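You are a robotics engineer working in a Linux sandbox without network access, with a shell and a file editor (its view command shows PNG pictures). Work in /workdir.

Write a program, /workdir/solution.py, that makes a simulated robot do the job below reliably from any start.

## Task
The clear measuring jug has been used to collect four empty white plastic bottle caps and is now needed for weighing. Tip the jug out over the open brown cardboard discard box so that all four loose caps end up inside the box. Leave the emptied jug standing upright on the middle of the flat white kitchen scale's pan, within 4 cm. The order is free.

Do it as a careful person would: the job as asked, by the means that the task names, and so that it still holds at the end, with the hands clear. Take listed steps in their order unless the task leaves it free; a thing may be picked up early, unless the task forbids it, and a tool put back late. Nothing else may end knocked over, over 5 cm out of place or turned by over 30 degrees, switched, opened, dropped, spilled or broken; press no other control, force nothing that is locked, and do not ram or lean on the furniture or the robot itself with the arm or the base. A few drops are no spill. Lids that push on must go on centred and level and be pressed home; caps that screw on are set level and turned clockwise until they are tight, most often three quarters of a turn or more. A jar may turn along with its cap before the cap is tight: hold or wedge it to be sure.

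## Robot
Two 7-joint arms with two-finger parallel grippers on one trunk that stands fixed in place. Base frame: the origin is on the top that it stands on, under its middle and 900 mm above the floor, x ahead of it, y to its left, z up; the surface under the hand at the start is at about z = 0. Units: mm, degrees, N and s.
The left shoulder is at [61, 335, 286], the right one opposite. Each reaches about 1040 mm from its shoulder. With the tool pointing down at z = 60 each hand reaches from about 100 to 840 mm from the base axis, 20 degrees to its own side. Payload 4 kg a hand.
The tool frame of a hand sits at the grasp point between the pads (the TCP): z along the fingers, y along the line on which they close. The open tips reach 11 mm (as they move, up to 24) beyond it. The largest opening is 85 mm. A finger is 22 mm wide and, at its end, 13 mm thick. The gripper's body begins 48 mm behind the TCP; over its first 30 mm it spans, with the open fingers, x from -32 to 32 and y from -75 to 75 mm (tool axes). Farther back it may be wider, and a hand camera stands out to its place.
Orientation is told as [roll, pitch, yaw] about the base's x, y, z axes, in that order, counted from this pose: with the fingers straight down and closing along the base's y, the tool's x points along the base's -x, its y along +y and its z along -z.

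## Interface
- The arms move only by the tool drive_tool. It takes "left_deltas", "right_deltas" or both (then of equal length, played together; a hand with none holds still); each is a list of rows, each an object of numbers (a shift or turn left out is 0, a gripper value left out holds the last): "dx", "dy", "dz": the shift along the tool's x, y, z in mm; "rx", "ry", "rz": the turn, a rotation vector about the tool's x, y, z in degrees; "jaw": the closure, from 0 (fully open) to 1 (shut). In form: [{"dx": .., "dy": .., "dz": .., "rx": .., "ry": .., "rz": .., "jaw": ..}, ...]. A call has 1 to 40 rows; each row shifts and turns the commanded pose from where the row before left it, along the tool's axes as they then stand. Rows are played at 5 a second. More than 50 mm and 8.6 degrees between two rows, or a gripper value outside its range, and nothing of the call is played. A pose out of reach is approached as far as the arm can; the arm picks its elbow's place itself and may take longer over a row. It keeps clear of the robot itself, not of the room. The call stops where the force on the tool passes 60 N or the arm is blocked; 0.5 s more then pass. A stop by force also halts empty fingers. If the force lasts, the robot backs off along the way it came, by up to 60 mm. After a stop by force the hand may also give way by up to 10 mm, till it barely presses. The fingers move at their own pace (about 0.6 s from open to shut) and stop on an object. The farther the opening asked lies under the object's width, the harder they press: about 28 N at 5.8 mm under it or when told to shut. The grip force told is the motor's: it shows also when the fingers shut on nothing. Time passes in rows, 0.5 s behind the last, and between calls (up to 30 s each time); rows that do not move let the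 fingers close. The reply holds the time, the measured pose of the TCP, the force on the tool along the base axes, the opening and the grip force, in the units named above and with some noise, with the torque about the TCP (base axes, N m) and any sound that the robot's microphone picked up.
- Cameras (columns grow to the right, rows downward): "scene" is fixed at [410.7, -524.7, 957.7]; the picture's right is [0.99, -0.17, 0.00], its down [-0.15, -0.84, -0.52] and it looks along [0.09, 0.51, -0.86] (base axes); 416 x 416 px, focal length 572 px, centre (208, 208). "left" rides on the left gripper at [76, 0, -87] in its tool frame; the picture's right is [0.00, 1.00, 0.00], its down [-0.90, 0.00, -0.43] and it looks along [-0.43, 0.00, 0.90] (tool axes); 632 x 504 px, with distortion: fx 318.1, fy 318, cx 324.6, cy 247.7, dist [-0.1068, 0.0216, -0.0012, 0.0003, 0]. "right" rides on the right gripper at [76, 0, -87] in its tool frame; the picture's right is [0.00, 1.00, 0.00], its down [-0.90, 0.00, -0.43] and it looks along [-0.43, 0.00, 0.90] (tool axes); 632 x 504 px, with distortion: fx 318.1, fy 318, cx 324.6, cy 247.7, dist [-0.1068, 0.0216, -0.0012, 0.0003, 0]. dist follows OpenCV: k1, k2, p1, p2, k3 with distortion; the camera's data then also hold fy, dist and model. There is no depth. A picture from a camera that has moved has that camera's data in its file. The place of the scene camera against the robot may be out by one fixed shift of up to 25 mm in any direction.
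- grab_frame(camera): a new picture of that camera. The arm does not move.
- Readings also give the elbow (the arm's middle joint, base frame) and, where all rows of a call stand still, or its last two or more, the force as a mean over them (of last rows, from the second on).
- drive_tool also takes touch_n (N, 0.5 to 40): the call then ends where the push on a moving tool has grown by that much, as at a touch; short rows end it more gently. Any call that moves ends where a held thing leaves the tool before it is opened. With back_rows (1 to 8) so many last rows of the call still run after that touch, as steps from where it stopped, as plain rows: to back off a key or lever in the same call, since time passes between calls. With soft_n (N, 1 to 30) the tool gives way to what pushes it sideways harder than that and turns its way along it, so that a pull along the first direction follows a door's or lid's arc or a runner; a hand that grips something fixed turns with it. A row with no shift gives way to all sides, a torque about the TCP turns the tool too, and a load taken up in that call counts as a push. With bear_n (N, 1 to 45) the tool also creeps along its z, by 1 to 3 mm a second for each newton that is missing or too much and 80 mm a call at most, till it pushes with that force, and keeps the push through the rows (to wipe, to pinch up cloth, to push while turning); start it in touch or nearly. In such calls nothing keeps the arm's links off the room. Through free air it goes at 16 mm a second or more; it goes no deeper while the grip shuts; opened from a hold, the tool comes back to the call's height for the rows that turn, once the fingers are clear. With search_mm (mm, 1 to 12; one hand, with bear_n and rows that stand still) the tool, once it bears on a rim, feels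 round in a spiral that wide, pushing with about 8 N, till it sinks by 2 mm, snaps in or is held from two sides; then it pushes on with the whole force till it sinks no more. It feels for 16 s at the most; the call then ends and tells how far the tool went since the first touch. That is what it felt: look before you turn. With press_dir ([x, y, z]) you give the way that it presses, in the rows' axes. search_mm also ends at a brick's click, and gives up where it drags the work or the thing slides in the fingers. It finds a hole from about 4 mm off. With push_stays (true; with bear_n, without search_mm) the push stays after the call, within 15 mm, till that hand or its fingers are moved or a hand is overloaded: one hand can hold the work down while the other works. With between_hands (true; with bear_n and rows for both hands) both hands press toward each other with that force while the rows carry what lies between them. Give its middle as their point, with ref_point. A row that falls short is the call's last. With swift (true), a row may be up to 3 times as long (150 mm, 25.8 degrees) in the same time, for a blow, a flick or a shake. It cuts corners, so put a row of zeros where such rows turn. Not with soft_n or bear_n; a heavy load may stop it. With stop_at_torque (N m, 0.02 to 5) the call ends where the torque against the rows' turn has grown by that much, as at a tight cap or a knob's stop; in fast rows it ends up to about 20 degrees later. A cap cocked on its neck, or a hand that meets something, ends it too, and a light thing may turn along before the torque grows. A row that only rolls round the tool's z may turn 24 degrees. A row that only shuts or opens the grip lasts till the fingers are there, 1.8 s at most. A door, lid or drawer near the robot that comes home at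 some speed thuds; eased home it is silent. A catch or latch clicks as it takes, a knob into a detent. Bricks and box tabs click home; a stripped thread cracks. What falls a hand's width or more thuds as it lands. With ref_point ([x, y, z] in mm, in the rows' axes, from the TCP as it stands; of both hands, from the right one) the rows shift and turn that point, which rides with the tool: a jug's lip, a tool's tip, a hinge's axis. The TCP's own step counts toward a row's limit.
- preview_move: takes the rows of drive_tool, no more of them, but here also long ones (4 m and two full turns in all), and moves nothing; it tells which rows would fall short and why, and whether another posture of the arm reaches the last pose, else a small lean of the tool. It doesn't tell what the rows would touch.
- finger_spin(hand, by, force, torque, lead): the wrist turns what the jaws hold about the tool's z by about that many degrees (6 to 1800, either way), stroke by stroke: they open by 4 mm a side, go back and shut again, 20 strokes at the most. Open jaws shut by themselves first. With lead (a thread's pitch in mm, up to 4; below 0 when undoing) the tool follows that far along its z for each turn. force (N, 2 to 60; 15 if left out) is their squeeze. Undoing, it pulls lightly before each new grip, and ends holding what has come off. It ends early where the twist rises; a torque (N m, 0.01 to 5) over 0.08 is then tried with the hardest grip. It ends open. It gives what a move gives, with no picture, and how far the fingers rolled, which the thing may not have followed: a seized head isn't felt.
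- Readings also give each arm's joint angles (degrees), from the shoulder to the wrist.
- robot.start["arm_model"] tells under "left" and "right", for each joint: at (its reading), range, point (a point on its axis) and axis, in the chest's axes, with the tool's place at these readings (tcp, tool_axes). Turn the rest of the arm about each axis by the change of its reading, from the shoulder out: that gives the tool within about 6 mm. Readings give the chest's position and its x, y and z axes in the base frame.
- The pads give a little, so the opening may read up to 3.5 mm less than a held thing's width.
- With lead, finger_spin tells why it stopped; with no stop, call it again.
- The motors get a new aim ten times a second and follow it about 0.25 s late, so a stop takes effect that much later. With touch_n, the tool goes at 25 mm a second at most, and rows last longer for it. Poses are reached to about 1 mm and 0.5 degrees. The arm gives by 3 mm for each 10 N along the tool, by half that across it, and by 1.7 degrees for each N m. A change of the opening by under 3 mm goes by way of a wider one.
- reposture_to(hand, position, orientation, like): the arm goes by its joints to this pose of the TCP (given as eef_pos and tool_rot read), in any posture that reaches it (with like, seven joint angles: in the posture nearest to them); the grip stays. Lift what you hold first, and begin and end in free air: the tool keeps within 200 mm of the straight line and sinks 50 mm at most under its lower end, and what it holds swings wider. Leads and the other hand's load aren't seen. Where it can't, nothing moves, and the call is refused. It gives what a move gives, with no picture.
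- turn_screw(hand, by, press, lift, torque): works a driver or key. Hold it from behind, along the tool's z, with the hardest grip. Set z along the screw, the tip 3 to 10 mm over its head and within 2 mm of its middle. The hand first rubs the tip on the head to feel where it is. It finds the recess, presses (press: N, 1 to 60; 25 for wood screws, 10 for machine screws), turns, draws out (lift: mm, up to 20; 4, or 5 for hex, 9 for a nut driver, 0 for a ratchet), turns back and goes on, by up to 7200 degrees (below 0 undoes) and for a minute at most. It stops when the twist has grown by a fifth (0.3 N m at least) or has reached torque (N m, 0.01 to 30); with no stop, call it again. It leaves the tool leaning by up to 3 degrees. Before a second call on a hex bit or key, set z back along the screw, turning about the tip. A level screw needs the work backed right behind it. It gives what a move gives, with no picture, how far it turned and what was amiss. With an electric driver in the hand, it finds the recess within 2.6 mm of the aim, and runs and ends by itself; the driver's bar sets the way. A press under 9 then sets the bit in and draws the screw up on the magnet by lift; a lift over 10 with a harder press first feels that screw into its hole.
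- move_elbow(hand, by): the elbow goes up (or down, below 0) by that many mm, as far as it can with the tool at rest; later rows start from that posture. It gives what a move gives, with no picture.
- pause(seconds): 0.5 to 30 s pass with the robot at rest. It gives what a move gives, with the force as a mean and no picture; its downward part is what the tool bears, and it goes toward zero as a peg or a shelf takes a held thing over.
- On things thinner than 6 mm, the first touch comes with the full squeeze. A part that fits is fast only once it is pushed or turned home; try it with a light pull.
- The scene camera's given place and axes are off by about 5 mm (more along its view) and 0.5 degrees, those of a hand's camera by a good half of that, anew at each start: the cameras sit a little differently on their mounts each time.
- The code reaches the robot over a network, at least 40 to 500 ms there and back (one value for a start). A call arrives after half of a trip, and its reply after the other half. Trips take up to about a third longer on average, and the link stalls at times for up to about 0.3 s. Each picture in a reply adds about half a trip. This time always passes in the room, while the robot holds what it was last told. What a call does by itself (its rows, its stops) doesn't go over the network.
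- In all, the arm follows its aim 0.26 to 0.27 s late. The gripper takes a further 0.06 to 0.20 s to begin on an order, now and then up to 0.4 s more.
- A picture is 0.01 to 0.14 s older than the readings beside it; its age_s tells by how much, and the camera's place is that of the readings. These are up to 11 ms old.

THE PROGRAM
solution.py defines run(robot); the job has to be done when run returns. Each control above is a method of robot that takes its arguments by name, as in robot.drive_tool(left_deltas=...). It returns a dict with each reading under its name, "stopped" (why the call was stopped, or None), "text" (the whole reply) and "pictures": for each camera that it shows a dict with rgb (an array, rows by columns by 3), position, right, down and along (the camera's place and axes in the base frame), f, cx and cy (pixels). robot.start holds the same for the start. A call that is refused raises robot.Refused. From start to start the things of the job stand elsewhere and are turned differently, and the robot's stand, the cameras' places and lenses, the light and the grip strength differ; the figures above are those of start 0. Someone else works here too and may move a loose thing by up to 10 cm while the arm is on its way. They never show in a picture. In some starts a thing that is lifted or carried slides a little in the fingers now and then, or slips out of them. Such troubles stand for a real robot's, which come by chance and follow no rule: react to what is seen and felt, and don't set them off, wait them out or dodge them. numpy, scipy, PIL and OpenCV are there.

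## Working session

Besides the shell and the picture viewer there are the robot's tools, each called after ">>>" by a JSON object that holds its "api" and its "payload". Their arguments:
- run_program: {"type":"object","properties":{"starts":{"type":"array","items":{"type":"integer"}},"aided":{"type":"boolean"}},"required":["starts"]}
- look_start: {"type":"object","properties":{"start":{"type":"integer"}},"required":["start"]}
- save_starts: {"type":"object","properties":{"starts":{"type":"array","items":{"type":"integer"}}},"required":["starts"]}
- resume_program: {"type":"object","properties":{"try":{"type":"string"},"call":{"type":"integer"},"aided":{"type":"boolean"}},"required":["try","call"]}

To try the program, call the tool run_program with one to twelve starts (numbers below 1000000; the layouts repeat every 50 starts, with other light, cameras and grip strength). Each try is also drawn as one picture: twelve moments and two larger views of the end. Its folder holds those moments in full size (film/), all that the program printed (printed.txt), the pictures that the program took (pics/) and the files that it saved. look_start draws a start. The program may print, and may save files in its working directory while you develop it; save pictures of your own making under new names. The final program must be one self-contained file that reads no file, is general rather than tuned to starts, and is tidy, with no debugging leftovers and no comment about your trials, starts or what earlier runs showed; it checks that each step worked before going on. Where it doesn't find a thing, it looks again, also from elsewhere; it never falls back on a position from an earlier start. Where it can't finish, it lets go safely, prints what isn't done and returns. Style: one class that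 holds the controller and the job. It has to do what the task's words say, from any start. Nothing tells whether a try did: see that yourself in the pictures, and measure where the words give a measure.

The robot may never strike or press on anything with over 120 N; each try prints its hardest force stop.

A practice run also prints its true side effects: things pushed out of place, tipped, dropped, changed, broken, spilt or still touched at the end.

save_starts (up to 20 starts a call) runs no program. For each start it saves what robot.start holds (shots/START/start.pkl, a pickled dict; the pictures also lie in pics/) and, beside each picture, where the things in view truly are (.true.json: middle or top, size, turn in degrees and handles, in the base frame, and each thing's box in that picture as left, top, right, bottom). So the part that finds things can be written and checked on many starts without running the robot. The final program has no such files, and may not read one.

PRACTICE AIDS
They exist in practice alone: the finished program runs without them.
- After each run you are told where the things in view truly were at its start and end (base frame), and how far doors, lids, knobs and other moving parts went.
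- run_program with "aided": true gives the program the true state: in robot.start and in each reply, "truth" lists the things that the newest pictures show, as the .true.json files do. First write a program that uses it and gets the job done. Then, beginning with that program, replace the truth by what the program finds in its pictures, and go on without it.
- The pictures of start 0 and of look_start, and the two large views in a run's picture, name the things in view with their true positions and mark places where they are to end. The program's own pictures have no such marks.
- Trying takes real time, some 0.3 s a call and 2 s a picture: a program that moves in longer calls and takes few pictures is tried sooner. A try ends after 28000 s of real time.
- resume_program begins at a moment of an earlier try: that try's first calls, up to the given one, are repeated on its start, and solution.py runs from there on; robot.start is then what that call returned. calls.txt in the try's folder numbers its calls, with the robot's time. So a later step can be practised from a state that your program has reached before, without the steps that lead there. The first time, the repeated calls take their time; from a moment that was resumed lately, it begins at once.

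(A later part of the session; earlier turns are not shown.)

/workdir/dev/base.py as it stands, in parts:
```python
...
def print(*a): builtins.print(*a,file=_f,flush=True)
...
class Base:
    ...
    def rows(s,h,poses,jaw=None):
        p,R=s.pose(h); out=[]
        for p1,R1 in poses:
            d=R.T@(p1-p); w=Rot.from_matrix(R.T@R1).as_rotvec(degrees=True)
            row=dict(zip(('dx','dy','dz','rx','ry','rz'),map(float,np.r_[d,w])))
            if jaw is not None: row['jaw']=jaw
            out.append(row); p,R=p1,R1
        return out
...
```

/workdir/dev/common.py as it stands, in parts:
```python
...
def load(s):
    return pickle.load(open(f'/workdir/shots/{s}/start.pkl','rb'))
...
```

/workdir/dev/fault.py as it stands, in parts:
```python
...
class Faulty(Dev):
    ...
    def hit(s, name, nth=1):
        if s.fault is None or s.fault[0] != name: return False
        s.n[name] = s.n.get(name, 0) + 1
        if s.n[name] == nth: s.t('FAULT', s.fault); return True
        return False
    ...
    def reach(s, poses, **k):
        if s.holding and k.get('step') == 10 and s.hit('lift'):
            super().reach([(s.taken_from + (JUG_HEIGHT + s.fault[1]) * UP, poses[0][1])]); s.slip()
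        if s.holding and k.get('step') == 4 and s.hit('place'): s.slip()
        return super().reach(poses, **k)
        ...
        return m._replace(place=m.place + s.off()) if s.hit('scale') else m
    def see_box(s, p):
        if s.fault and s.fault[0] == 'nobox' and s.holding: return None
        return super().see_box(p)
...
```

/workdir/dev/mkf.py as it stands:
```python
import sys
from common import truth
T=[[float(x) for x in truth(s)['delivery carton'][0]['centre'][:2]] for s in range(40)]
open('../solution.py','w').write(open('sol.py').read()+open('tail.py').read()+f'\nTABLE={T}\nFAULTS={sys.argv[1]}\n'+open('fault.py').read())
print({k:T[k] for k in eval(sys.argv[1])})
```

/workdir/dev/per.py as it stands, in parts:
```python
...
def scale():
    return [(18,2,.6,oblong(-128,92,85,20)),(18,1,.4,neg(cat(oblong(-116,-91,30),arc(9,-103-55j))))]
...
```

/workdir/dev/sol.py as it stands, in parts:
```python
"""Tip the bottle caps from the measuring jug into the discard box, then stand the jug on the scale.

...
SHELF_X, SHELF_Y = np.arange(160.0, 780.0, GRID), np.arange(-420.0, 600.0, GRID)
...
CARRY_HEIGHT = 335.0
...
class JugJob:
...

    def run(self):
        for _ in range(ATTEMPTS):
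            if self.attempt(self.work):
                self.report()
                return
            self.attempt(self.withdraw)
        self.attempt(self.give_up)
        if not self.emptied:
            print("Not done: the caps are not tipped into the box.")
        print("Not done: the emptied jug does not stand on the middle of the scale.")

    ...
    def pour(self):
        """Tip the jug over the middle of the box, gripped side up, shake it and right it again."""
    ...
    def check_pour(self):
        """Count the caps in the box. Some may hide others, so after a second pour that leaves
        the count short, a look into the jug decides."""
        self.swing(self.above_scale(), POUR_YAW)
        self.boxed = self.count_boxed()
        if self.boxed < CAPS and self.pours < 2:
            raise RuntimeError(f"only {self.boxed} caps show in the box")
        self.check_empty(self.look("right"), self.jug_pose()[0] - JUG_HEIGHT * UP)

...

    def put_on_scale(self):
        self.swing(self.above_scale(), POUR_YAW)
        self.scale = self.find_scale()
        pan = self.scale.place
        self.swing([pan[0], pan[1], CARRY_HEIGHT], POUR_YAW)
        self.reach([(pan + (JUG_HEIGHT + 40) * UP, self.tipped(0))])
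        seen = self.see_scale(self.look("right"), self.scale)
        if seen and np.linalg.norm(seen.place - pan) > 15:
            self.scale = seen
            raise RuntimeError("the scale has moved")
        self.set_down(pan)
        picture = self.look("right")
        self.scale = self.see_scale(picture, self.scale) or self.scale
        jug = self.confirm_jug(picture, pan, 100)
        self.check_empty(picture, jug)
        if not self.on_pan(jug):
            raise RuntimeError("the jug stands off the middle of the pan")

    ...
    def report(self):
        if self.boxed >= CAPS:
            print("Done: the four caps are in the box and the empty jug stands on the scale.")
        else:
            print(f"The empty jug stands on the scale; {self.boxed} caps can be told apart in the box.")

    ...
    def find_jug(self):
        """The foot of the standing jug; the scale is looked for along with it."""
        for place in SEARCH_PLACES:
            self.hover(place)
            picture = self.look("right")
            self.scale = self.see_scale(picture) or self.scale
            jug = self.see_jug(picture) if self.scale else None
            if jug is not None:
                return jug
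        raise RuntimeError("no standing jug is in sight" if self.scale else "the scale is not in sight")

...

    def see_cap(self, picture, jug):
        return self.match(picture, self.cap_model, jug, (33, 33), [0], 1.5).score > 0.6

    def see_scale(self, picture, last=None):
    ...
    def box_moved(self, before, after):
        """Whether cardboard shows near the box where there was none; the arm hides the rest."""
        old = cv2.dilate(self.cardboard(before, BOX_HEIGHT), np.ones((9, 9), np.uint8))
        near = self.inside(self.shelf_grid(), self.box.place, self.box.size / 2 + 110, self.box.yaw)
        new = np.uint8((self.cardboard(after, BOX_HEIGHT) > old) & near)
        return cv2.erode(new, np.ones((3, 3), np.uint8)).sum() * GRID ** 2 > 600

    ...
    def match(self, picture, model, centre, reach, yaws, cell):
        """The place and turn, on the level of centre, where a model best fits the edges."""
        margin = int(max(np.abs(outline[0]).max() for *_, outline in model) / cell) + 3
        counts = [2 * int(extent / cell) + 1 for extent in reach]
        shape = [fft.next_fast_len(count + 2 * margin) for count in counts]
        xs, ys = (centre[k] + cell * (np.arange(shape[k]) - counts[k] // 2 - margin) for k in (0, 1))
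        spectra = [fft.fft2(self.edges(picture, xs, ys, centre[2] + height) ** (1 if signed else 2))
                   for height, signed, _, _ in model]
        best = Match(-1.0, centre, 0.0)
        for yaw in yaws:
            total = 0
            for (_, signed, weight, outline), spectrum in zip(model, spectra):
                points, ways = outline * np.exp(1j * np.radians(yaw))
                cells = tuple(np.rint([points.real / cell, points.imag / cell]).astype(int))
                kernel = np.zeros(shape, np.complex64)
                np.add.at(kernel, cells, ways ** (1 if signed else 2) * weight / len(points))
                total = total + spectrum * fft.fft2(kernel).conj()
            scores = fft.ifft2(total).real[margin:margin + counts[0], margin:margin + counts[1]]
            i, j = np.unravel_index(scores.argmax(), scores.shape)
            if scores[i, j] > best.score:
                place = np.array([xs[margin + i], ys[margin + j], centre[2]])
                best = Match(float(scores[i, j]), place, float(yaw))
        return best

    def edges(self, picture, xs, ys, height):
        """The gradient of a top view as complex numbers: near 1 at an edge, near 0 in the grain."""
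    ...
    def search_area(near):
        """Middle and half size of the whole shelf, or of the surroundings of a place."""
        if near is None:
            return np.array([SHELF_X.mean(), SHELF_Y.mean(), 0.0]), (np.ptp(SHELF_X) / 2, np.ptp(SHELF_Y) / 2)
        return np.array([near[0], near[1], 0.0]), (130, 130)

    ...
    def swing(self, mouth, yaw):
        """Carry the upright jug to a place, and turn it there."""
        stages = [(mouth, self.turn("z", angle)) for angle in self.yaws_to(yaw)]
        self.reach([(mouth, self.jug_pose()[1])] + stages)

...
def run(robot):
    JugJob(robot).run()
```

```bash
cd /workdir/dev; python - <<'E'
s=open('sol.py').read()
def rep(a,b):
    global s
    assert s.count(a)==1,(s.count(a),a)
    s=s.replace(a,b)
rep('"""Tip the bottle caps from the measuring jug into the discard box, then stand the jug on the scale.','"""Tip the bottle caps from the measuring jug into the discard box and stand the jug on the scale.')
rep('''            print(f"The empty jug stands on the scale; {self.boxed} caps can be told apart in the box.")''',
'''            print(f"The jug is empty and stands on the scale. Of the caps tipped into the box, "
                  f"only {self.boxed} can be told apart.")''')
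rep('''        raise RuntimeError("no standing jug is in sight" if self.scale else "the scale is not in sight")''',
'''        raise RuntimeError(f"no {'standing jug' if self.scale else 'scale'} is in sight")''')
rep('''        xs, ys = (centre[k] + cell * (np.arange(shape[k]) - counts[k] // 2 - margin) for k in (0, 1))
        spectra = [fft.fft2(self.edges(picture, xs, ys, centre[2] + height) ** (1 if signed else 2))
                   for height, signed, _, _ in model]
''','''        xs, ys = (middle + cell * (np.arange(size) - count // 2 - margin)
                  for middle, size, count in zip(centre, shape, counts))
        spectra = [fft.fft2(self.edges(picture, xs, ys, centre[2] + height) ** (1 if signed else 2))
                   for height, signed, _, _ in model]
''')
rep('''            return np.array([SHELF_X.mean(), SHELF_Y.mean(), 0.0]), (np.ptp(SHELF_X) / 2, np.ptp(SHELF_Y) / 2)
''','''            middle = np.array([SHELF_X.mean(), SHELF_Y.mean(), 0.0])
            return middle, (np.ptp(SHELF_X) / 2, np.ptp(SHELF_Y) / 2)
''')
rep('''        """Count the caps in the box. Some may hide others, so after a second pour that leaves
        the count short, a look into the jug decides."""
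''','''        """Count the caps in the box; a short count calls for a second pour.

        Caps may hide each other, so if the count is still short, a look into the jug decides.
        """
''')
rep('''    def put_on_scale(self):
''','''    def put_on_scale(self):
        """Stand the jug on the pan's middle, then see that it is there and empty."""
''')
rep('''    def run(self):
        for _ in''','''    def run(self):
        """Work until the job is done, starting over from a safe pose after each setback."""
        for _ in''')
rep('''    def see_cap(self, picture, jug):
''','''    def see_cap(self, picture, jug):
        """Whether a cap lies on the floor of the upright jug."""
''')
open('sol.py','w').write(s)
E
awk 'length>100{print FILENAME": "FNR": "length}' sol.py; python -m pyflakes sol.py 2>&1 | head; sed -n 50,215p sol.py
```

```text
python3.13: No module named pyflakes
Match = namedtuple("Match", "score place yaw")
Box = namedtuple("Box", "place size yaw")


class JugJob:
    """The controller of both arms, the eyes and the job itself."""

    def __init__(self, robot):
        self.robot = robot
        self.state = robot.start
        self.scale = None
        self.box = None
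        self.taken_from = None
        self.failed_sides = []
        self.holding = False
        self.pours = 0
        self.emptied = False
        self.boxed = 0
        self.build_models()

    # ------------------------------------------------------------------ the job

    def run(self):
        """Work until the job is done, starting over from a safe pose after each setback."""
        for _ in range(ATTEMPTS):
            if self.attempt(self.work):
                self.report()
                return
            self.attempt(self.withdraw)
        self.attempt(self.give_up)
        if not self.emptied:
            print("Not done: the caps are not tipped into the box.")
        print("Not done: the emptied jug does not stand on the middle of the scale.")

    def attempt(self, step):
        try:
            step()
        except (RuntimeError, self.robot.Refused) as setback:
            print(f"Setback: {setback}")
            return False
        return True

    def work(self):
        """Do whatever is still to be done; a step that did not work raises RuntimeError."""
        if not self.holding:
            self.box = self.find_box()
            jug = self.find_jug()
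            if self.emptied and self.on_pan(jug):
                return
            self.pick_up(jug)
        if not self.emptied:
            self.pour()
            self.check_pour()
        self.put_on_scale()

    def pick_up(self, jug):
        """Pinch the wall clear of handle and spout, looking again at each stage, and lift."""
        jug, handle = self.find_handle(jug)
        side = self.grip_side(jug, handle)
        turn = self.turn("z", side + 90)
        self.swing([jug[0], jug[1], CARRY_HEIGHT], side + 90)
        self.reach([(jug + (JUG_HEIGHT + 75) * UP, turn)], jaw=JAW_OPEN)
        jug = self.confirm_jug(self.look("right"), jug, 12)
        touched = self.reach([(jug + JUG_HEIGHT * UP, turn)], step=10, touch_n=6)
        self.confirm_jug(self.look("right"), jug, 10)
        self.failed_sides.append(side)
        if touched:
            raise RuntimeError("the fingers met something on their way down to the jug")
        self.grip(JAW_SHUT)
        self.taken_from = jug
        self.holding = True
        self.check_grip()
        self.failed_sides.clear()
        self.reach([(jug + (JUG_HEIGHT + 30) * UP, turn)], step=10)
        self.reach([([jug[0], jug[1], CARRY_HEIGHT], turn)])

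    def pour(self):
        """Tip the jug over the middle of the box, gripped side up, shake it and right it again."""
        self.swing(TURNING_PLACE, POUR_YAW)
        self.reach([(TURNING_PLACE, self.tipped(CARRY_TILT))])
        self.box = self.find_box()
        before = self.look("left")
        self.reach([self.pouring_pose(CARRY_TILT)])
        if self.box_moved(before, self.look("left")):
            raise RuntimeError("the box has moved")
        self.reach([self.pouring_pose(tilt) for tilt in np.linspace(CARRY_TILT, LEVEL_TILT, 4)])
        self.reach([self.pouring_pose(tilt) for tilt in np.linspace(LEVEL_TILT, POUR_TILT, 7)],
                   turn_step=2)
        self.play("right", [{"dz": SHAKE * way} for way in (0, 1, -1, 1, -1, 1, -1, 0, 0, 0)])
        self.pours += 1
        self.withdraw()

    def pouring_pose(self, tilt):
        """The jug's pose with its lip over the box and its foot above the bottles beside it."""
        foot_drop = JUG_HEIGHT * np.cos(np.radians(tilt))
        lip = (self.box.place + self.turn("z", POUR_HEADING) @ [35, 0, 0]
               + (BOX_HEIGHT + 50 + max(0.0, 40 + foot_drop)) * UP)
        return lip + self.tipped(tilt) @ [0, -RIM_RADIUS, 0], self.tipped(tilt)

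    def check_pour(self):
        """Count the caps in the box; a short count calls for a second pour.

        Caps may hide each other, so if the count is still short, a look into the jug decides.
        """
        self.swing(self.above_scale(), POUR_YAW)
        self.boxed = self.count_boxed()
        if self.boxed < CAPS and self.pours < 2:
            raise RuntimeError(f"only {self.boxed} caps show in the box")
        self.check_empty(self.look("right"), self.jug_pose()[0] - JUG_HEIGHT * UP)

    def check_empty(self, picture, jug):
        self.emptied = self.boxed >= CAPS or not self.see_cap(picture, jug)
        if not self.emptied:
            raise RuntimeError("a cap is still in the jug")

    def put_on_scale(self):
        """Stand the jug on the pan's middle, then see that it is there and empty."""
        self.swing(self.above_scale(), POUR_YAW)
        self.scale = self.find_scale()
        pan = self.scale.place
        self.swing([pan[0], pan[1], CARRY_HEIGHT], POUR_YAW)
        self.reach([(pan + (JUG_HEIGHT + 40) * UP, self.tipped(0))])
        seen = self.see_scale(self.look("right"), self.scale)
        if seen and np.linalg.norm(seen.place - pan) > 15:
            self.scale = seen
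            raise RuntimeError("the scale has moved")
        self.set_down(pan)
        picture = self.look("right")
        self.scale = self.see_scale(picture, self.scale) or self.scale
        jug = self.confirm_jug(picture, pan, 100)
        self.check_empty(picture, jug)
        if not self.on_pan(jug):
            raise RuntimeError("the jug stands off the middle of the pan")

    def set_down(self, place):
        """Lower the upright jug until it touches, let go and lift the hand out of it."""
        turn = self.jug_pose()[1]
        if not self.reach([(place + (JUG_HEIGHT - 12) * UP, turn)], step=4, touch_n=3):
            raise RuntimeError("the jug found nothing to stand on")
        self.holding = False
        self.withdraw()

    def withdraw(self):
        """Bring the right hand, with or without the jug, upright to the carrying height."""
        if not self.holding:
            self.grip(JAW_OPEN)
        mouth, turn = self.jug_pose()
        above = [mouth[0], mouth[1], max(mouth[2], CARRY_HEIGHT)]
        tilt = np.degrees(np.arccos(np.clip(turn[2, 2], -1, 1)))
        if tilt < 20:
            self.reach([(above, turn)])
        else:
            turn = self.tipped(min(tilt, CARRY_TILT + 5))
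            self.reach([(above, turn), (TURNING_PLACE, turn)])
            self.reach([(TURNING_PLACE, self.tipped(0))])

    def give_up(self):
        """Put the jug back where it was taken from."""
        if self.holding:
            place = self.taken_from
            self.swing([place[0], place[1], CARRY_HEIGHT], 0)
            self.set_down(place)

    def report(self):
        if self.boxed >= CAPS:
```

```bash
cd /workdir/dev; python - <<'E'
s=open('sol.py').read()
def rep(a,b):
    global s
    assert s.count(a)==1,(s.count(a),a)
    s=s.replace(a,b)
rep('print(f"The jug is empty','print("The jug is empty')
rep("self.taken_from = jug\n","self.taken_from = jug, side + 90\n")
rep('''        """Put the jug back where it was taken from."""
        if self.holding:
            place = self.taken_from
            self.swing([place[0], place[1], CARRY_HEIGHT], 0)
''','''        """Put the jug back as it stood when it was taken."""
        if self.holding:
            place, yaw = self.taken_from
            self.swing([place[0], place[1], CARRY_HEIGHT], yaw)
''')
rep("Not done: the caps are not tipped into the box.","Not done: the caps are not all tipped into the box.")
open('sol.py','w').write(s)
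s=open('fault.py').read()
s=s.replace("s.taken_from + (JUG","s.taken_from[0] + (JUG")
s=s.replace("    def see_box(s, p):","""    def box_moved(s, a, b): return super().box_moved(a, b) or s.hit('boxmoved')
    def play(s, hand, rows, **k):
        if s.holding and len(rows) == 10 and len(rows[0]) == 1 and s.hit('stop122'): raise RuntimeError('fake stop')
        return super().play(hand, rows, **k)
    def see_jug(s, p, near=None):
        if near is None and s.fault and s.fault[0] == 'unseen' and s.n.get('u', 0) < s.fault[1]:
            s.n['u'] = s.n.get('u', 0) + 1; return None
        return super().see_jug(p, near)
    def see_box(s, p):""")
open('fault.py','w').write(s)
E
python mkf.py "{13:('nobox',),4:('unseen',1),22:('boxmoved',),24:('stop122',),9:('unseen',3)}"
```

```text
{13: [362.0, 214.0], 4: [512.0, 298.0], 22: [392.0, 224.0], 24: [466.0, 178.0], 9: [536.0, 209.0]}
```

>>> {"api": "run_program", "payload": {"starts": [313,304,322,324,309]}}

```text
start 313: the program ran to its end; ended at 156 s after 98 calls; force stops 0; side effects: none; picture: runs/015_start313/film.png
truly, at the start (base frame, mm): measuring jug middle [472.0, -51.0, 73.0], turned 23.0 degrees; delivery carton middle [362.0, 214.0, 75.0], turned 12.0 degrees; kitchen scale pan top [398.0, -255.0, 18.0], turned -90.0 degrees; bottle cap middle [449.0, -83.0, 12.0], turned 114.0 degrees; bottle cap middle [433.0, -47.0, 12.0], turned 111.0 degrees; bottle cap middle [485.0, -67.0, 12.0], turned 111.0 degrees; bottle cap middle [469.0, -31.0, 12.0], turned 114.0 degrees; bottle cap middle [394.0, -403.0, 190.0], turned -93.0 degrees; bottle cap middle [465.0, -397.0, 190.0], turned -90.0 degrees; bottle cap middle [538.0, -406.0, 190.0], turned -88.0 degrees; bottle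 cap middle [395.0, 425.0, 196.0], turned -80.0 degrees; kitchen scale middle [380.0, -255.0, 9.0], turned -90.0 degrees; bottle cap middle [474.0, 428.0, 196.0], turned -110.0 degrees; green tea bottle middle [394.0, -403.0, 97.0], turned -93.0 degrees; bottle cap middle [392.0, -502.0, 190.0], turned -92.0 degrees; kitchen scale tare button middle [294.0, -310.0, 19.0], slid to -0.0 (shut 0.0, open 2.0)
truly, at the end (base frame, mm): measuring jug middle [473.0, -55.0, 73.0], turned 25.0 degrees; delivery carton middle [362.0, 214.0, 75.0], turned 12.0 degrees; kitchen scale pan top [398.0, -255.0, 18.0], turned -90.0 degrees; bottle cap middle [451.0, -85.0, 12.0], turned 129.0 degrees; bottle cap middle [433.0, -52.0, 12.0], turned 110.0 degrees; bottle cap middle [486.0, -69.0, 12.0], turned 107.0 degrees; bottle cap middle [468.0, -35.0, 12.0], turned 120.0 degrees; bottle cap middle [465.0, -397.0, 190.0], turned -90.0 degrees; bottle cap middle [394.0, -403.0, 190.0], turned -93.0 degrees; bottle cap middle [538.0, -406.0, 190.0], turned -88.0 degrees; kitchen scale middle [380.0, -255.0, 9.0], turned -90.0 degrees; green tea bottle middle [465.0, -397.0, 97.0], turned -90.0 degrees; green tea bottle middle [394.0, -403.0, 97.0], turned -93.0 degrees; green tea bottle middle [538.0, -406.0, 97.0], turned -88.0 degrees; kitchen scale tare button middle [294.0, -310.0, 19.0], slid to -0.0 (shut 0.0, open 2.0); green power key middle [295.0, 596.0, 320.0], slid to -0.0 (shut 0.0, open 4.0)
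truly, parts that move: kitchen scale tare button slides from 0 (shut) to 2 (open) mm: -0 at the start, -0 to -0 on the way, -0 at the end; green power key slides from 0 (shut) to 4 (open) mm: -0 at the start, -0 to -0 on the way, -0 at the end; clear ticket flap turns from 0 (shut) to 105 (open) degrees: -0 at the start, -0 to -0 on the way, -0 at the end
layout 13 fault ('nobox',)
Setback: the box is not in sight
Setback: the box is not in sight
Setback: the box is not in sight
Setback: the box is not in sight
Setback: the box is not in sight
Setback: the box is not in sight
Setback: the box is not in sight
Setback: the box is not in sight
Not done: the caps are not all tipped into the box.
Not done: the emptied jug does not stand on the middle of the scale.

start 304: the program ran to its end; ended at 87 s after 42 calls; force stops 0; side effects: none; picture: runs/015_start304/film.png
truly, at the start (base frame, mm): measuring jug middle [508.0, 69.0, 73.0], turned -178.0 degrees; delivery carton middle [512.0, 298.0, 75.0], turned -90.0 degrees; kitchen scale pan top [498.0, -155.0, 18.0], turned -90.0 degrees; bottle cap middle [541.0, 90.0, 12.0], turned -86.0 degrees; bottle cap middle [543.0, 51.0, 12.0], turned -89.0 degrees; bottle cap middle [502.0, 89.0, 12.0], turned -89.0 degrees; bottle cap middle [504.0, 50.0, 12.0], turned -87.0 degrees; bottle cap middle [494.0, -303.0, 190.0], turned -93.0 degrees; clear ticket flap middle [283.0, 145.0, -3.0], turned to -0.0 degrees (shut 0.0, open 105.0); bottle cap middle [565.0, -297.0, 190.0], turned -90.0 degrees; bottle cap middle [495.0, 525.0, 196.0], turned -80.0 degrees; price ticket middle [320.0, 127.0, -25.0], turned -90.0 degrees
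truly, at the end (base frame, mm): measuring jug middle [509.0, -157.0, 91.0], turned -7.0 degrees; delivery carton middle [512.0, 298.0, 75.0], turned -90.0 degrees; kitchen scale pan top [498.0, -155.0, 18.0], turned -90.0 degrees; bottle cap middle [566.0, 235.0, 14.0], turned 128.0 degrees; bottle cap middle [526.0, 266.0, 14.0], turned -59.0 degrees; bottle cap middle [455.0, 198.0, 25.0], turned 137.0 degrees; bottle cap middle [532.0, 198.0, 14.0], turned -42.0 degrees; bottle cap middle [494.0, -303.0, 190.0], turned -93.0 degrees; bottle cap middle [565.0, -297.0, 190.0], turned -90.0 degrees; bottle cap middle [638.0, -306.0, 190.0], turned -88.0 degrees; kitchen scale middle [480.0, -155.0, 9.0], turned -90.0 degrees; green tea bottle middle [494.0, -303.0, 97.0], turned -93.0 degrees; green tea bottle middle [565.0, -297.0, 97.0], turned -90.0 degrees; kitchen scale tare button middle [394.0, -210.0, 19.0], slid to -0.0 (shut 0.0, open 2.0); green tea bottle middle [638.0, -306.0, 97.0], turned -88.0 degrees; green tea bottle middle [492.0, -402.0, 97.0], turned -92.0 degrees
truly, parts that move: clear ticket flap turns from 0 (shut) to 105 (open) degrees: -0 at the start, -0 to -0 on the way, -0 at the end; kitchen scale tare button slides from 0 (shut) to 2 (open) mm: -0 at the start, -0 to -0 on the way, -0 at the end
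layout 4 fault ('unseen', 1)
Done: the four caps are in the box and the empty jug stands on the scale.

start 322: the program ran to its end; ended at 86 s after 48 calls; force stops 0; side effects: none; picture: runs/015_start322/film.png
truly, at the start (base frame, mm): measuring jug middle [385.0, -15.0, 73.0], turned 180.0 degrees; delivery carton middle [392.0, 224.0, 75.0], turned 86.0 degrees; kitchen scale pan top [398.0, -205.0, 18.0], turned -90.0 degrees; bottle cap middle [419.0, 5.0, 12.0], turned -89.0 degrees; bottle cap middle [419.0, -35.0, 12.0], turned -92.0 degrees; bottle cap middle [380.0, 4.0, 12.0], turned -92.0 degrees; bottle cap middle [380.0, -35.0, 12.0], turned -89.0 degrees; bottle cap middle [394.0, -353.0, 190.0], turned -93.0 degrees; bottle cap middle [465.0, -347.0, 190.0], turned -90.0 degrees; bottle cap middle [538.0, -356.0, 190.0], turned -88.0 degrees; bottle cap middle [395.0, 475.0, 196.0], turned -80.0 degrees; kitchen scale middle [380.0, -205.0, 9.0], turned -90.0 degrees; green tea bottle middle [394.0, -353.0, 97.0], turned -93.0 degrees; bottle cap middle [392.0, -452.0, 190.0], turned -92.0 degrees; bottle cap middle [474.0, 478.0, 196.0], turned -110.0 degrees; green tea bottle middle [465.0, -347.0, 97.0], turned -90.0 degrees
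truly, at the end (base frame, mm): measuring jug middle [414.0, -202.0, 91.0], turned -2.0 degrees; delivery carton middle [392.0, 224.0, 75.0], turned 86.0 degrees; kitchen scale pan top [398.0, -205.0, 18.0], turned -90.0 degrees; bottle cap middle [365.0, 175.0, 14.0], turned -77.0 degrees; bottle cap middle [326.0, 134.0, 14.0], turned -104.0 degrees; bottle cap middle [357.0, 260.0, 14.0], turned 8.0 degrees; bottle cap middle [407.0, 125.0, 14.0], turned -84.0 degrees; bottle cap middle [394.0, -353.0, 190.0], turned -93.0 degrees; bottle cap middle [465.0, -347.0, 190.0], turned -90.0 degrees; bottle cap middle [538.0, -356.0, 190.0], turned -88.0 degrees; kitchen scale middle [380.0, -205.0, 9.0], turned -90.0 degrees; green tea bottle middle [394.0, -353.0, 97.0], turned -93.0 degrees; green tea bottle middle [465.0, -347.0, 97.0], turned -90.0 degrees; kitchen scale tare button middle [294.0, -260.0, 19.0], slid to -0.0 (shut 0.0, open 2.0); green tea bottle middle [538.0, -356.0, 97.0], turned -88.0 degrees; green tea bottle middle [392.0, -452.0, 97.0], turned -92.0 degrees
truly, parts that move: green power key slides from 0 (shut) to 4 (open) mm: -0 at the start, -0 to -0 on the way, -0 at the end; kitchen scale tare button slides from 0 (shut) to 2 (open) mm: -0 at the start, -0 to -0 on the way, -0 at the end; clear ticket flap turns from 0 (shut) to 105 (open) degrees: -0 at the start, -0 to -0 on the way, -0 at the end
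layout 22 fault ('boxmoved',)
Setback: the box has moved
Done: the four caps are in the box and the empty jug stands on the scale.

start 324: the program ran to its end; ended at 219 s after 90 calls; force stops 0; side effects: jug tipped; jug is still touched; picture: runs/015_start324/film.png
truly, at the start (base frame, mm): measuring jug middle [485.0, -65.0, 73.0], turned 180.0 degrees; delivery carton middle [466.0, 178.0, 75.0], turned 81.0 degrees; kitchen scale pan top [498.0, -255.0, 18.0], turned -90.0 degrees; bottle cap middle [519.0, -45.0, 12.0], turned -89.0 degrees; bottle cap middle [519.0, -85.0, 12.0], turned -92.0 degrees; bottle cap middle [480.0, -46.0, 12.0], turned -92.0 degrees; bottle cap middle [480.0, -85.0, 12.0], turned -89.0 degrees; bottle cap middle [494.0, -403.0, 190.0], turned -93.0 degrees; bottle cap middle [565.0, -397.0, 190.0], turned -90.0 degrees; bottle cap middle [492.0, -502.0, 190.0], turned -92.0 degrees; green tea bottle middle [494.0, -403.0, 97.0], turned -93.0 degrees; bottle cap middle [565.0, -504.0, 190.0], turned -89.0 degrees; bottle cap middle [495.0, 425.0, 196.0], turned -80.0 degrees; kitchen scale tare button middle [394.0, -310.0, 19.0], slid to -0.0 (shut 0.0, open 2.0); kitchen scale middle [480.0, -255.0, 9.0], turned -90.0 degrees; green tea bottle middle [565.0, -397.0, 97.0], turned -90.0 degrees
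truly, at the end (base frame, mm): measuring jug middle [432.0, 50.0, 327.0], turned -2.0 degrees; delivery carton middle [466.0, 178.0, 75.0], turned 81.0 degrees; kitchen scale pan top [498.0, -255.0, 18.0], turned -90.0 degrees; bottle cap middle [409.0, 126.0, 25.0], turned -158.0 degrees; bottle cap middle [474.0, 74.0, 25.0], turned -91.0 degrees; bottle cap middle [388.0, 87.0, 14.0], turned 5.0 degrees; bottle cap middle [507.0, 70.0, 25.0], turned 131.0 degrees; green power key middle [395.0, 596.0, 320.0], slid to -0.0 (shut 0.0, open 4.0); bottle cap middle [495.0, 425.0, 196.0], turned -80.0 degrees; clear ticket flap middle [283.0, 45.0, -3.0], turned to -0.0 degrees (shut 0.0, open 105.0); bottle cap middle [490.0, 512.0, 196.0], turned -95.0 degrees; price ticket middle [320.0, 27.0, -25.0], turned -90.0 degrees; bottle cap middle [574.0, 428.0, 196.0], turned -110.0 degrees
truly, parts that move: kitchen scale tare button slides from 0 (shut) to 2 (open) mm: -0 at the start, -0 to -0 on the way, -0 at the end; green power key slides from 0 (shut) to 4 (open) mm: -0 at the start, -0 to -0 on the way, -0 at the end; clear ticket flap turns from 0 (shut) to 105 (open) degrees: -0 at the start, -0 to -0 on the way, -0 at the end
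layout 24 fault ('stop122',)
Setback: fake stop
Setback: the right arm was stopped: stopped in row 4 (right hand): the arm was blocked (upper arm on something outside); the commanded pose is now the measured one
Setback: the right arm was stopped: stopped in row 5 (right hand): the arm was blocked (upper arm on something outside); the commanded pose is now the measured one
Setback: the right arm was stopped: stopped in row 16 (right hand): the arm was blocked (upper arm on something outside); the commanded pose is now the measured one
Setback: the right arm was stopped: stopped in row 13 (right hand): the arm was blocked (upper arm on something outside); the commanded pose is now the measured one
Setback: the right arm was stopped: stopped in row 2 (right hand): the arm was blocked; the commanded pose is now the measured one
Setback: the right arm was stopped: stopped in row 3 (right hand): the arm was blocked; the commanded pose is now the measured one
Setback: the right arm was stopped: stopped in row 1 (right hand): the arm was blocked (upper arm on something outside); the commanded pose is now the measured one
Setback: the right arm was stopped: stopped in row 13 (right hand): the arm was blocked; the commanded pose is now the measured one
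Setback: the right arm was stopped: stopped in row 2 (right hand): the arm was blocked (upper arm on something outside); the commanded pose is now the measured one
Setback: the right arm was stopped: stopped in row 13 (right hand): the arm was blocked; the commanded pose is now the measured one
Setback: the right arm was stopped: stopped in row 2 (right hand): the arm was blocked (upper arm on something outside); the commanded pose is now the measured one
Setback: the right arm was stopped: stopped in row 2 (right hand): the arm was blocked (upper arm on something outside); the commanded pose is now the measured one
Not done: the caps are not all tipped into the box.
Not done: the emptied jug does not stand on the middle of the scale.

start 309: the program ran to its end; ended at 84 s after 46 calls; force stops 0; side effects: none; picture: runs/015_start309/film.png
truly, at the start (base frame, mm): measuring jug middle [413.0, -65.0, 73.0], turned 3.0 degrees; delivery carton middle [536.0, 209.0, 75.0], turned 171.0 degrees; kitchen scale pan top [498.0, -255.0, 18.0], turned -90.0 degrees; bottle cap middle [380.0, -87.0, 12.0], turned 94.0 degrees; bottle cap middle [378.0, -47.0, 12.0], turned 91.0 degrees; bottle cap middle [419.0, -85.0, 12.0], turned 91.0 degrees; bottle cap middle [417.0, -46.0, 12.0], turned 94.0 degrees; bottle cap middle [494.0, -403.0, 190.0], turned -93.0 degrees; bottle cap middle [495.0, 425.0, 196.0], turned -80.0 degrees; kitchen scale tare button middle [394.0, -310.0, 19.0], slid to -0.0 (shut 0.0, open 2.0); bottle cap middle [574.0, 428.0, 196.0], turned -110.0 degrees; bottle cap middle [492.0, -502.0, 190.0], turned -92.0 degrees; green tea bottle middle [494.0, -403.0, 97.0], turned -93.0 degrees; clear ticket flap middle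 [283.0, 45.0, -3.0], turned to -0.0 degrees (shut 0.0, open 105.0); kitchen scale middle [480.0, -255.0, 9.0], turned -90.0 degrees; price ticket middle [320.0, -238.0, -25.0], turned -90.0 degrees
truly, at the end (base frame, mm): measuring jug middle [489.0, -253.0, 91.0], turned -180.0 degrees; delivery carton middle [536.0, 209.0, 75.0], turned 171.0 degrees; kitchen scale pan top [498.0, -255.0, 18.0], turned -90.0 degrees; bottle cap middle [550.0, 177.0, 25.0], turned 1.0 degrees; bottle cap middle [479.0, 155.0, 14.0], turned -67.0 degrees; bottle cap middle [529.0, 207.0, 14.0], turned -94.0 degrees; bottle cap middle [562.0, 257.0, 14.0], turned -144.0 degrees; bottle cap middle [494.0, -403.0, 190.0], turned -93.0 degrees; bottle cap middle [565.0, -397.0, 190.0], turned -90.0 degrees; bottle cap middle [638.0, -406.0, 190.0], turned -88.0 degrees; kitchen scale middle [480.0, -255.0, 9.0], turned -90.0 degrees; green tea bottle middle [494.0, -403.0, 97.0], turned -93.0 degrees; green tea bottle middle [565.0, -397.0, 97.0], turned -90.0 degrees; kitchen scale tare button middle [394.0, -310.0, 19.0], slid to -0.0 (shut 0.0, open 2.0); green tea bottle middle [638.0, -406.0, 97.0], turned -88.0 degrees; green power key middle [395.0, 596.0, 320.0], slid to -0.0 (shut 0.0, open 4.0)
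truly, parts that move: kitchen scale tare button slides from 0 (shut) to 2 (open) mm: -0 at the start, -0 to -0 on the way, -0 at the end; clear ticket flap turns from 0 (shut) to 105 (open) degrees: -0 at the start, -0 to -0 on the way, -0 at the end; green power key slides from 0 (shut) to 4 (open) mm: -0 at the start, -0 to -0 on the way, -0 at the end
layout 9 fault ('unseen', 3)
Done: the four caps are in the box and the empty jug stands on the scale.
```

```bash
cd /workdir/runs; grep -v "^ " 015_start324/trace.txt | sed -n 7,28p | cut -c1-290
```

```text
play<pick_up r t 29.7 [498, -127, 145] Fz -1.1 w 8.6 6.1 q [-10, 45, -56, 93, 38, 61, 124] el 591
play<pick_up r t 31.8 [500, -126, 304] Fz -2.1 w 5.4 37.4 q [-11, 36, -62, 76, 28, 83, 132] el 628
play<pour r t 38.8 [404, 16, 306] Fz -3.1 w 5.4 37.7 q [35, 29, -21, 70, 12, 86, -60] el 656
play<pour r t 42.0 [405, 3, 382] Fz -1.6 w 5.4 37.4 q [-36, 21, -56, 119, -76, 49, 36] el 682
play<pour r t 46.5 [464, 278, 382] Fz -1.4 w 4.6 37.6 q [14, 40, -45, 87, -73, 20, 20] el 612
play<pour r t 50.0 [462, 245, 352] Fz -2.0 w 4.6 37.1 q [2, 55, -57, 101, -118, 31, 85] el 533
play<pour r t 54.3 [456, 183, 314] Fz -1.5 w 4.6 37.0 q [0, 81, -54, 103, -105, 66, 103] el 355 heard: thud, thud, thud, thud
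FAULT ('stop122',)
play<withdraw r t 58.2 [402, -1, 383] Fz -1.4 w 4.6 36.8 q [-47, 37, -76, 122, -74, 34, 41] el 628
play<withdraw r t 61.7 [406, 17, 307] Fz -1.3 w 4.6 37.3 q [30, 30, -29, 70, 16, 86, -63] el 654
play<pour r t 62.9 [405, 16, 305] Fz -0.3 w 4.6 37.2 q [30, 31, -29, 70, 16, 87, -63] el 649
play<pour r t 66.2 [404, 3, 382] Fz -1.2 w 4.6 36.6 q [-44, 28, -70, 119, -70, 39, 32] el 658
play<pour r t 71.1 [464, 279, 383] Fz -1.9 w 4.6 37.0 q [11, 42, -50, 87, -67, 17, 17] el 604
play<pour r t 74.2 [462, 244, 352] Fz -0.4 w 4.6 37.2 q [-4, 89, -101, 102, -45, -18, 42] el 300
play<pour r t 76.0 [459, 236, 353] Fz -5.8 w 4.6 36.6 q [-4, 95, -103, 103, -38, -18, 43] el 256 the right upper arm leant on something, up to 72 N hardest press of base, trunk or arm so far: 65 N stopped in row 4 (right hand): the arm was blocked (upper arm on something outside); the comm
play<withdraw r t 79.2 [403, -1, 385] Fz -1.0 w 4.0 36.0 q [-48, 46, -86, 122, -61, 22, 31] el 580 the right upper arm leant on something, up to 21 N hardest press of base, trunk or arm so far: 65 N
play<withdraw r t 82.8 [405, 16, 306] Fz -1.6 w 3.9 35.6 q [28, 31, -34, 70, 19, 87, -65] el 646 hardest press of base, trunk or arm so far: 65 N
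play<pour r t 84.0 [405, 16, 305] Fz -1.0 w 3.9 35.5 q [27, 32, -34, 70, 19, 87, -64] el 650 hardest press of base, trunk or arm so far: 65 N
play<pour r t 87.3 [404, 4, 382] Fz -1.3 w 3.9 35.9 q [-48, 38, -83, 119, -57, 27, 21] el 623 hardest press of base, trunk or arm so far: 65 N
play<pour r t 92.4 [466, 277, 384] Fz -1.7 w 3.9 36.2 q [8, 44, -56, 87, -57, 14, 10] el 590 hardest press of base, trunk or arm so far: 65 N
play<pour r t 95.3 [462, 245, 353] Fz -1.8 w 3.3 35.4 q [-4, 85, -97, 101, -37, -15, 32] el 331 hardest press of base, trunk or arm so far: 65 N
play<pour r t 98.1 [458, 233, 351] Fz -2.1 w 3.3 35.8 q [-5, 93, -99, 104, -22, -14, 27] el 269 the right upper arm leant on something, up to 68 N hardest press of base, trunk or arm so far: 65 N stopped in row 5 (right hand): the arm was blocked (upper arm on something outside); the comma
```

View /workdir/runs/015_start324/film.png

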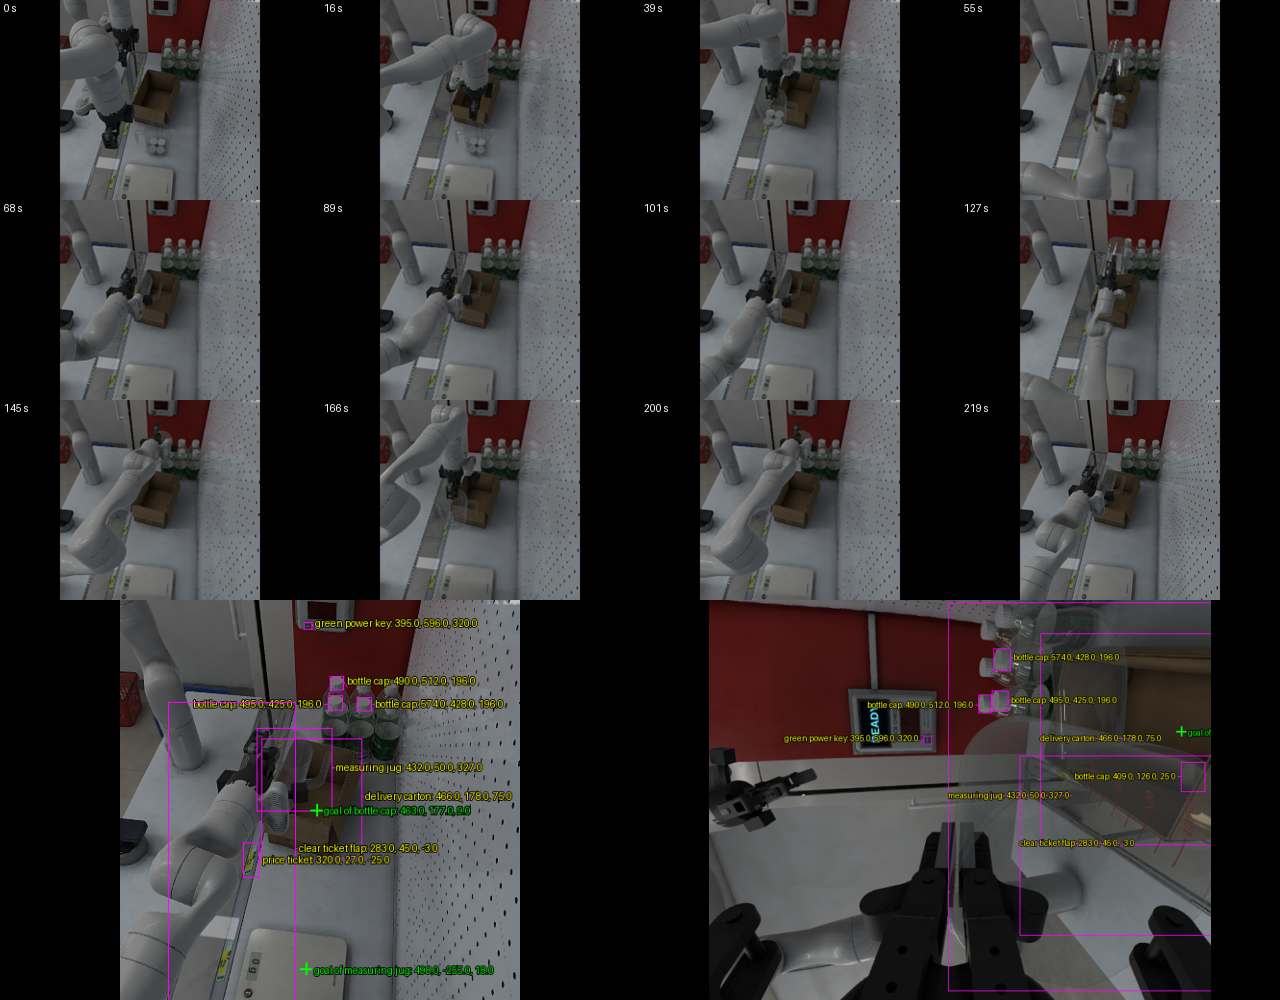

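```bash
cd /workdir/runs; grep -v "^ " 015_start324/trace.txt | sed -n 1,6p | cut -c1-200; cd ../dev; cat > post.py <<'E'
import glob,re,sys
for d in sorted(sum([glob.glob(f'../runs/{p}_*') for p in sys.argv[1].split(',')],[])):
    rows=[]
    for l in open(d+'/trace.txt'):
        m=re.match(r'(\S+) r t ([\d.]+) (\[.*?\]) Fz .* q (\[.*?\]) el (\d+)',l)
        if m: rows.append((m[1],eval(m[3]),eval(m[4]),int(m[5])))
    P=[r for r in rows if 'pour' in r[0] and 'check' not in r[0] and 'withdraw' not in r[0]]
    if not P: continue
    up=[r for r in P if abs(r[1][0]-405)<6 and abs(r[1][1]-16)<6 and abs(r[1][2]-305)<5]
    over=[r for r in P if r[1][1]>100]
    if not over: continue
    print(d[8:].ljust(15),'first q1,q3',rows[0][2][0],rows[0][2][2],'| turn',[(r[2][0],r[2][2]) for r in up][:3],'| min el',min(r[3] for r in over),'q6',min(r[2][5] for r in over),max(r[2][5] for r in over))
E
python post.py 008,009,012,013,014,015; python - <<'E'
from common import load
import numpy as np
print([tuple(np.round(load(s)['right_joint angles'])[[0,2]].astype(int).tolist()) for s in range(40)])
E
```

```text
play<find_jug r t 10.6 [420, -29, 430] Fz 0.6 w 84.9 0.0 q [13, 32, -60, 54, 28, 107, 120] el 649
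play<find_handle r t 15.4 [498, -71, 340] Fz 0.8 w 84.9 0.0 q [4, 38, -58, 63, 31, 94, 128] el 622
play<pick_up r t 18.3 [499, -126, 306] Fz -0.2 w 84.9 0.0 q [-12, 36, -63, 76, 29, 83, 132] el 630
play<pick_up r t 20.3 [499, -127, 189] Fz 0.2 w 51.0 0.0 q [-11, 42, -59, 90, 35, 67, 127] el 601
play<pick_up r t 25.4 [498, -126, 115] Fz 0.1 w 51.0 0.1 q [-9, 47, -54, 95, 40, 57, 123] el 576
grip r t 28.1 [499, -126, 116] Fz 1.2 w 5.2 38.1 q [-9, 47, -54, 95, 40, 57, 123] el 579
008_start50     first q1,q3 30 -19 | turn [(49, 4)] | min el 471 q6 32 107
008_start51     first q1,q3 35 -9 | turn [(54, 13)] | min el 462 q6 32 99
008_start52     first q1,q3 39 -2 | turn [(60, 22)] | min el 465 q6 42 104
008_start54     first q1,q3 38 -2 | turn [(58, 19)] | min el 438 q6 42 94
008_start55     first q1,q3 38 -4 | turn [(58, 19)] | min el 475 q6 40 106
008_start56     first q1,q3 27 -24 | turn [(46, 0)] | min el 432 q6 37 86
009_start10066  first q1,q3 38 -3 | turn [(57, 17)] | min el 460 q6 42 102
009_start1057   first q1,q3 28 -23 | turn [(49, 4)] | min el 468 q6 29 102
009_start106    first q1,q3 37 -5 | turn [(56, 15)] | min el 445 q6 44 97
009_start11067  first q1,q3 42 4 | turn [(65, 32)] | min el 475 q6 48 109
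009_start2058   first q1,q3 36 -7 | turn [(56, 16)] | min el 462 q6 32 102
009_start3059   first q1,q3 37 -5 | turn [(58, 20)] | min el 453 q6 50 101
009_start4060   first q1,q3 25 -28 | turn [(46, -1)] | min el 450 q6 36 94
009_start5061   first q1,q3 38 -3 | turn [(61, 24)] | min el 481 q6 32 109
009_start6062   first q1,q3 38 -2 | turn [(58, 20)] | min el 474 q6 39 106
009_start7063   first q1,q3 36 -5 | turn [(57, 18)] | min el 480 q6 36 112
009_start8064   first q1,q3 39 -1 | turn [(60, 24)] | min el 465 q6 39 103
009_start9065   first q1,q3 38 -2 | turn [(59, 22)] | min el 465 q6 44 105
012_start12068  first q1,q3 38 -2 | turn [(59, 21)] | min el 460 q6 45 103
012_start13069  first q1,q3 24 -31 | turn [(44, -5)] | min el 430 q6 34 86
012_start14070  first q1,q3 38 -2 | turn [(59, 21)] | min el 468 q6 45 106
012_start15071  first q1,q3 38 -3 | turn [(58, 20)] | min el 456 q6 44 102
012_start16072  first q1,q3 26 -26 | turn [(47, 1)] | min el 471 q6 29 104
012_start17073  first q1,q3 38 -4 | turn [(58, 20)] | min el 462 q6 44 102
012_start18074  first q1,q3 39 -2 | turn [(59, 22)] | min el 470 q6 47 106
012_start19075  first q1,q3 39 -2 | turn [(59, 22)] | min el 460 q6 38 101
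012_start20076  first q1,q3 38 -3 | turn [(58, 20)] | min el 470 q6 41 106
012_start21077  first q1,q3 31 -16 | turn [(51, 7)] | min el 469 q6 39 104
012_start22078  first q1,q3 39 -2 | turn [(60, 22)] | min el 452 q6 38 100
012_start7063   first q1,q3 36 -5 | turn [(58, 20), (49, 4)] | min el 462 q6 29 111
013_start100    first q1,q3 37 -5 | turn [(55, 15)] | min el 460 q6 36 112
013_start101    first q1,q3 38 -2 | turn [(59, 20), (57, 19)] | min el 461 q6 34 102
013_start102    first q1,q3 38 -3 | turn [(61, 23)] | min el 464 q6 42 104
013_start103    first q1,q3 32 -14 | turn [(54, 13)] | min el 460 q6 32 98
013_start104    first q1,q3 38 -2 | turn [(57, 19)] | min el 437 q6 43 95
013_start107    first q1,q3 24 -30 | turn [(45, -4)] | min el 462 q6 24 100
013_start108    first q1,q3 32 -14 | turn [(52, 9)] | min el 459 q6 28 100
013_start109    first q1,q3 29 -20 | turn [(50, 6)] | min el 444 q6 43 94
013_start156    first q1,q3 26 -25 | turn [(45, -2)] | min el 425 q6 36 85
014_start201    first q1,q3 39 -2 | turn [(59, 22)] | min el 461 q6 35 100
014_start202    first q1,q3 38 -2 | turn [(61, 25)] | min el 463 q6 43 105
014_start203    first q1,q3 32 -14 | turn [(54, 12)] | min el 458 q6 32 99
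014_start204    first q1,q3 34 -11 | turn [(53, 10)] | min el 434 q6 40 89
014_start205    first q1,q3 38 -4 | turn [(46, -2)] | min el 453 q6 27 93
014_start207    first q1,q3 38 -2 | turn [(60, 22)] | min el 474 q6 38 108
014_start208    first q1,q3 26 -25 | turn [(46, -1)] | min el 455 q6 25 96
015_start304    first q1,q3 38 -2 | turn [(58, 20)] | min el 430 q6 42 93
015_start309    first q1,q3 36 -6 | turn [(57, 18)] | min el 452 q6 49 100
015_start322    first q1,q3 37 -4 | turn [(59, 20), (58, 19)] | min el 472 q6 36 109
015_start324    first q1,q3 13 -60 | turn [(35, -21), (30, -29), (27, -34)] | min el 256 q6 -49 66
[(34, 6), (32, -7), (38, -2), (35, -2), (40, -2), (18, -16), (35, -2), (35, 0), (35, -2), (31, 1), (13, -22), (33, -1), (9, -29), (15, -18), (28, -10), (18, -16), (17, -19), (27, -3), (36, -1), (29, -1), (33, -1), (17, -23), (17, -21), (34, -3), (27, 0), (28, -10), (35, -2), (29, 0), (24, -14), (14, -41), (46, 4), (36, -2), (35, -4), (25, -5), (29, -10), (13, -20), (38, 0), (14, -24), (36, 1), (9, -26)]
```

```bash
cd /workdir/dev; grep -n " 38.8 \| 61.7 " ../runs/015_start324/calls.txt; cat > x3.py <<'E'
def run(robot):
    def show(tag,r): print(tag,r['time_s'],r['right_eef_pos'],r['right_tool_rot'],r['right_joint angles'],r['right_elbow'],r['stopped'],[l for l in r['text'].split('\n') if not l.startswith(('left','right_','chest','time'))])
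    r=robot.pause(seconds=0.5); show('start',r)
    r=robot.move_elbow(hand='right',by=200); show('up',r)
    r=robot.move_elbow(hand='right',by=200); show('up',r)
    r=robot.move_elbow(hand='right',by=-40); show('down',r)
    r=robot.reposture_to(hand='right',position=list(r['right_eef_pos']),orientation=list(r['right_tool_rot']),like=[55,28,14,71,-4,85,-46]); show('rep',r)
    r=robot.reposture_to(hand='right',position=list(r['right_eef_pos']),orientation=list(r['right_tool_rot']),like=[55,28,14,71,-4,85,-46]); show('rep',r)
    r=robot.reposture_to(hand='right',position=list(r['right_eef_pos']),orientation=list(r['right_tool_rot']),like=[30,30,-29,70,16,86,-63]); show('rep',r)
E
cp x3.py ../solution.py
```

```text
15:15 38.8 s drive_tool
24:24 61.7 s drive_tool
```

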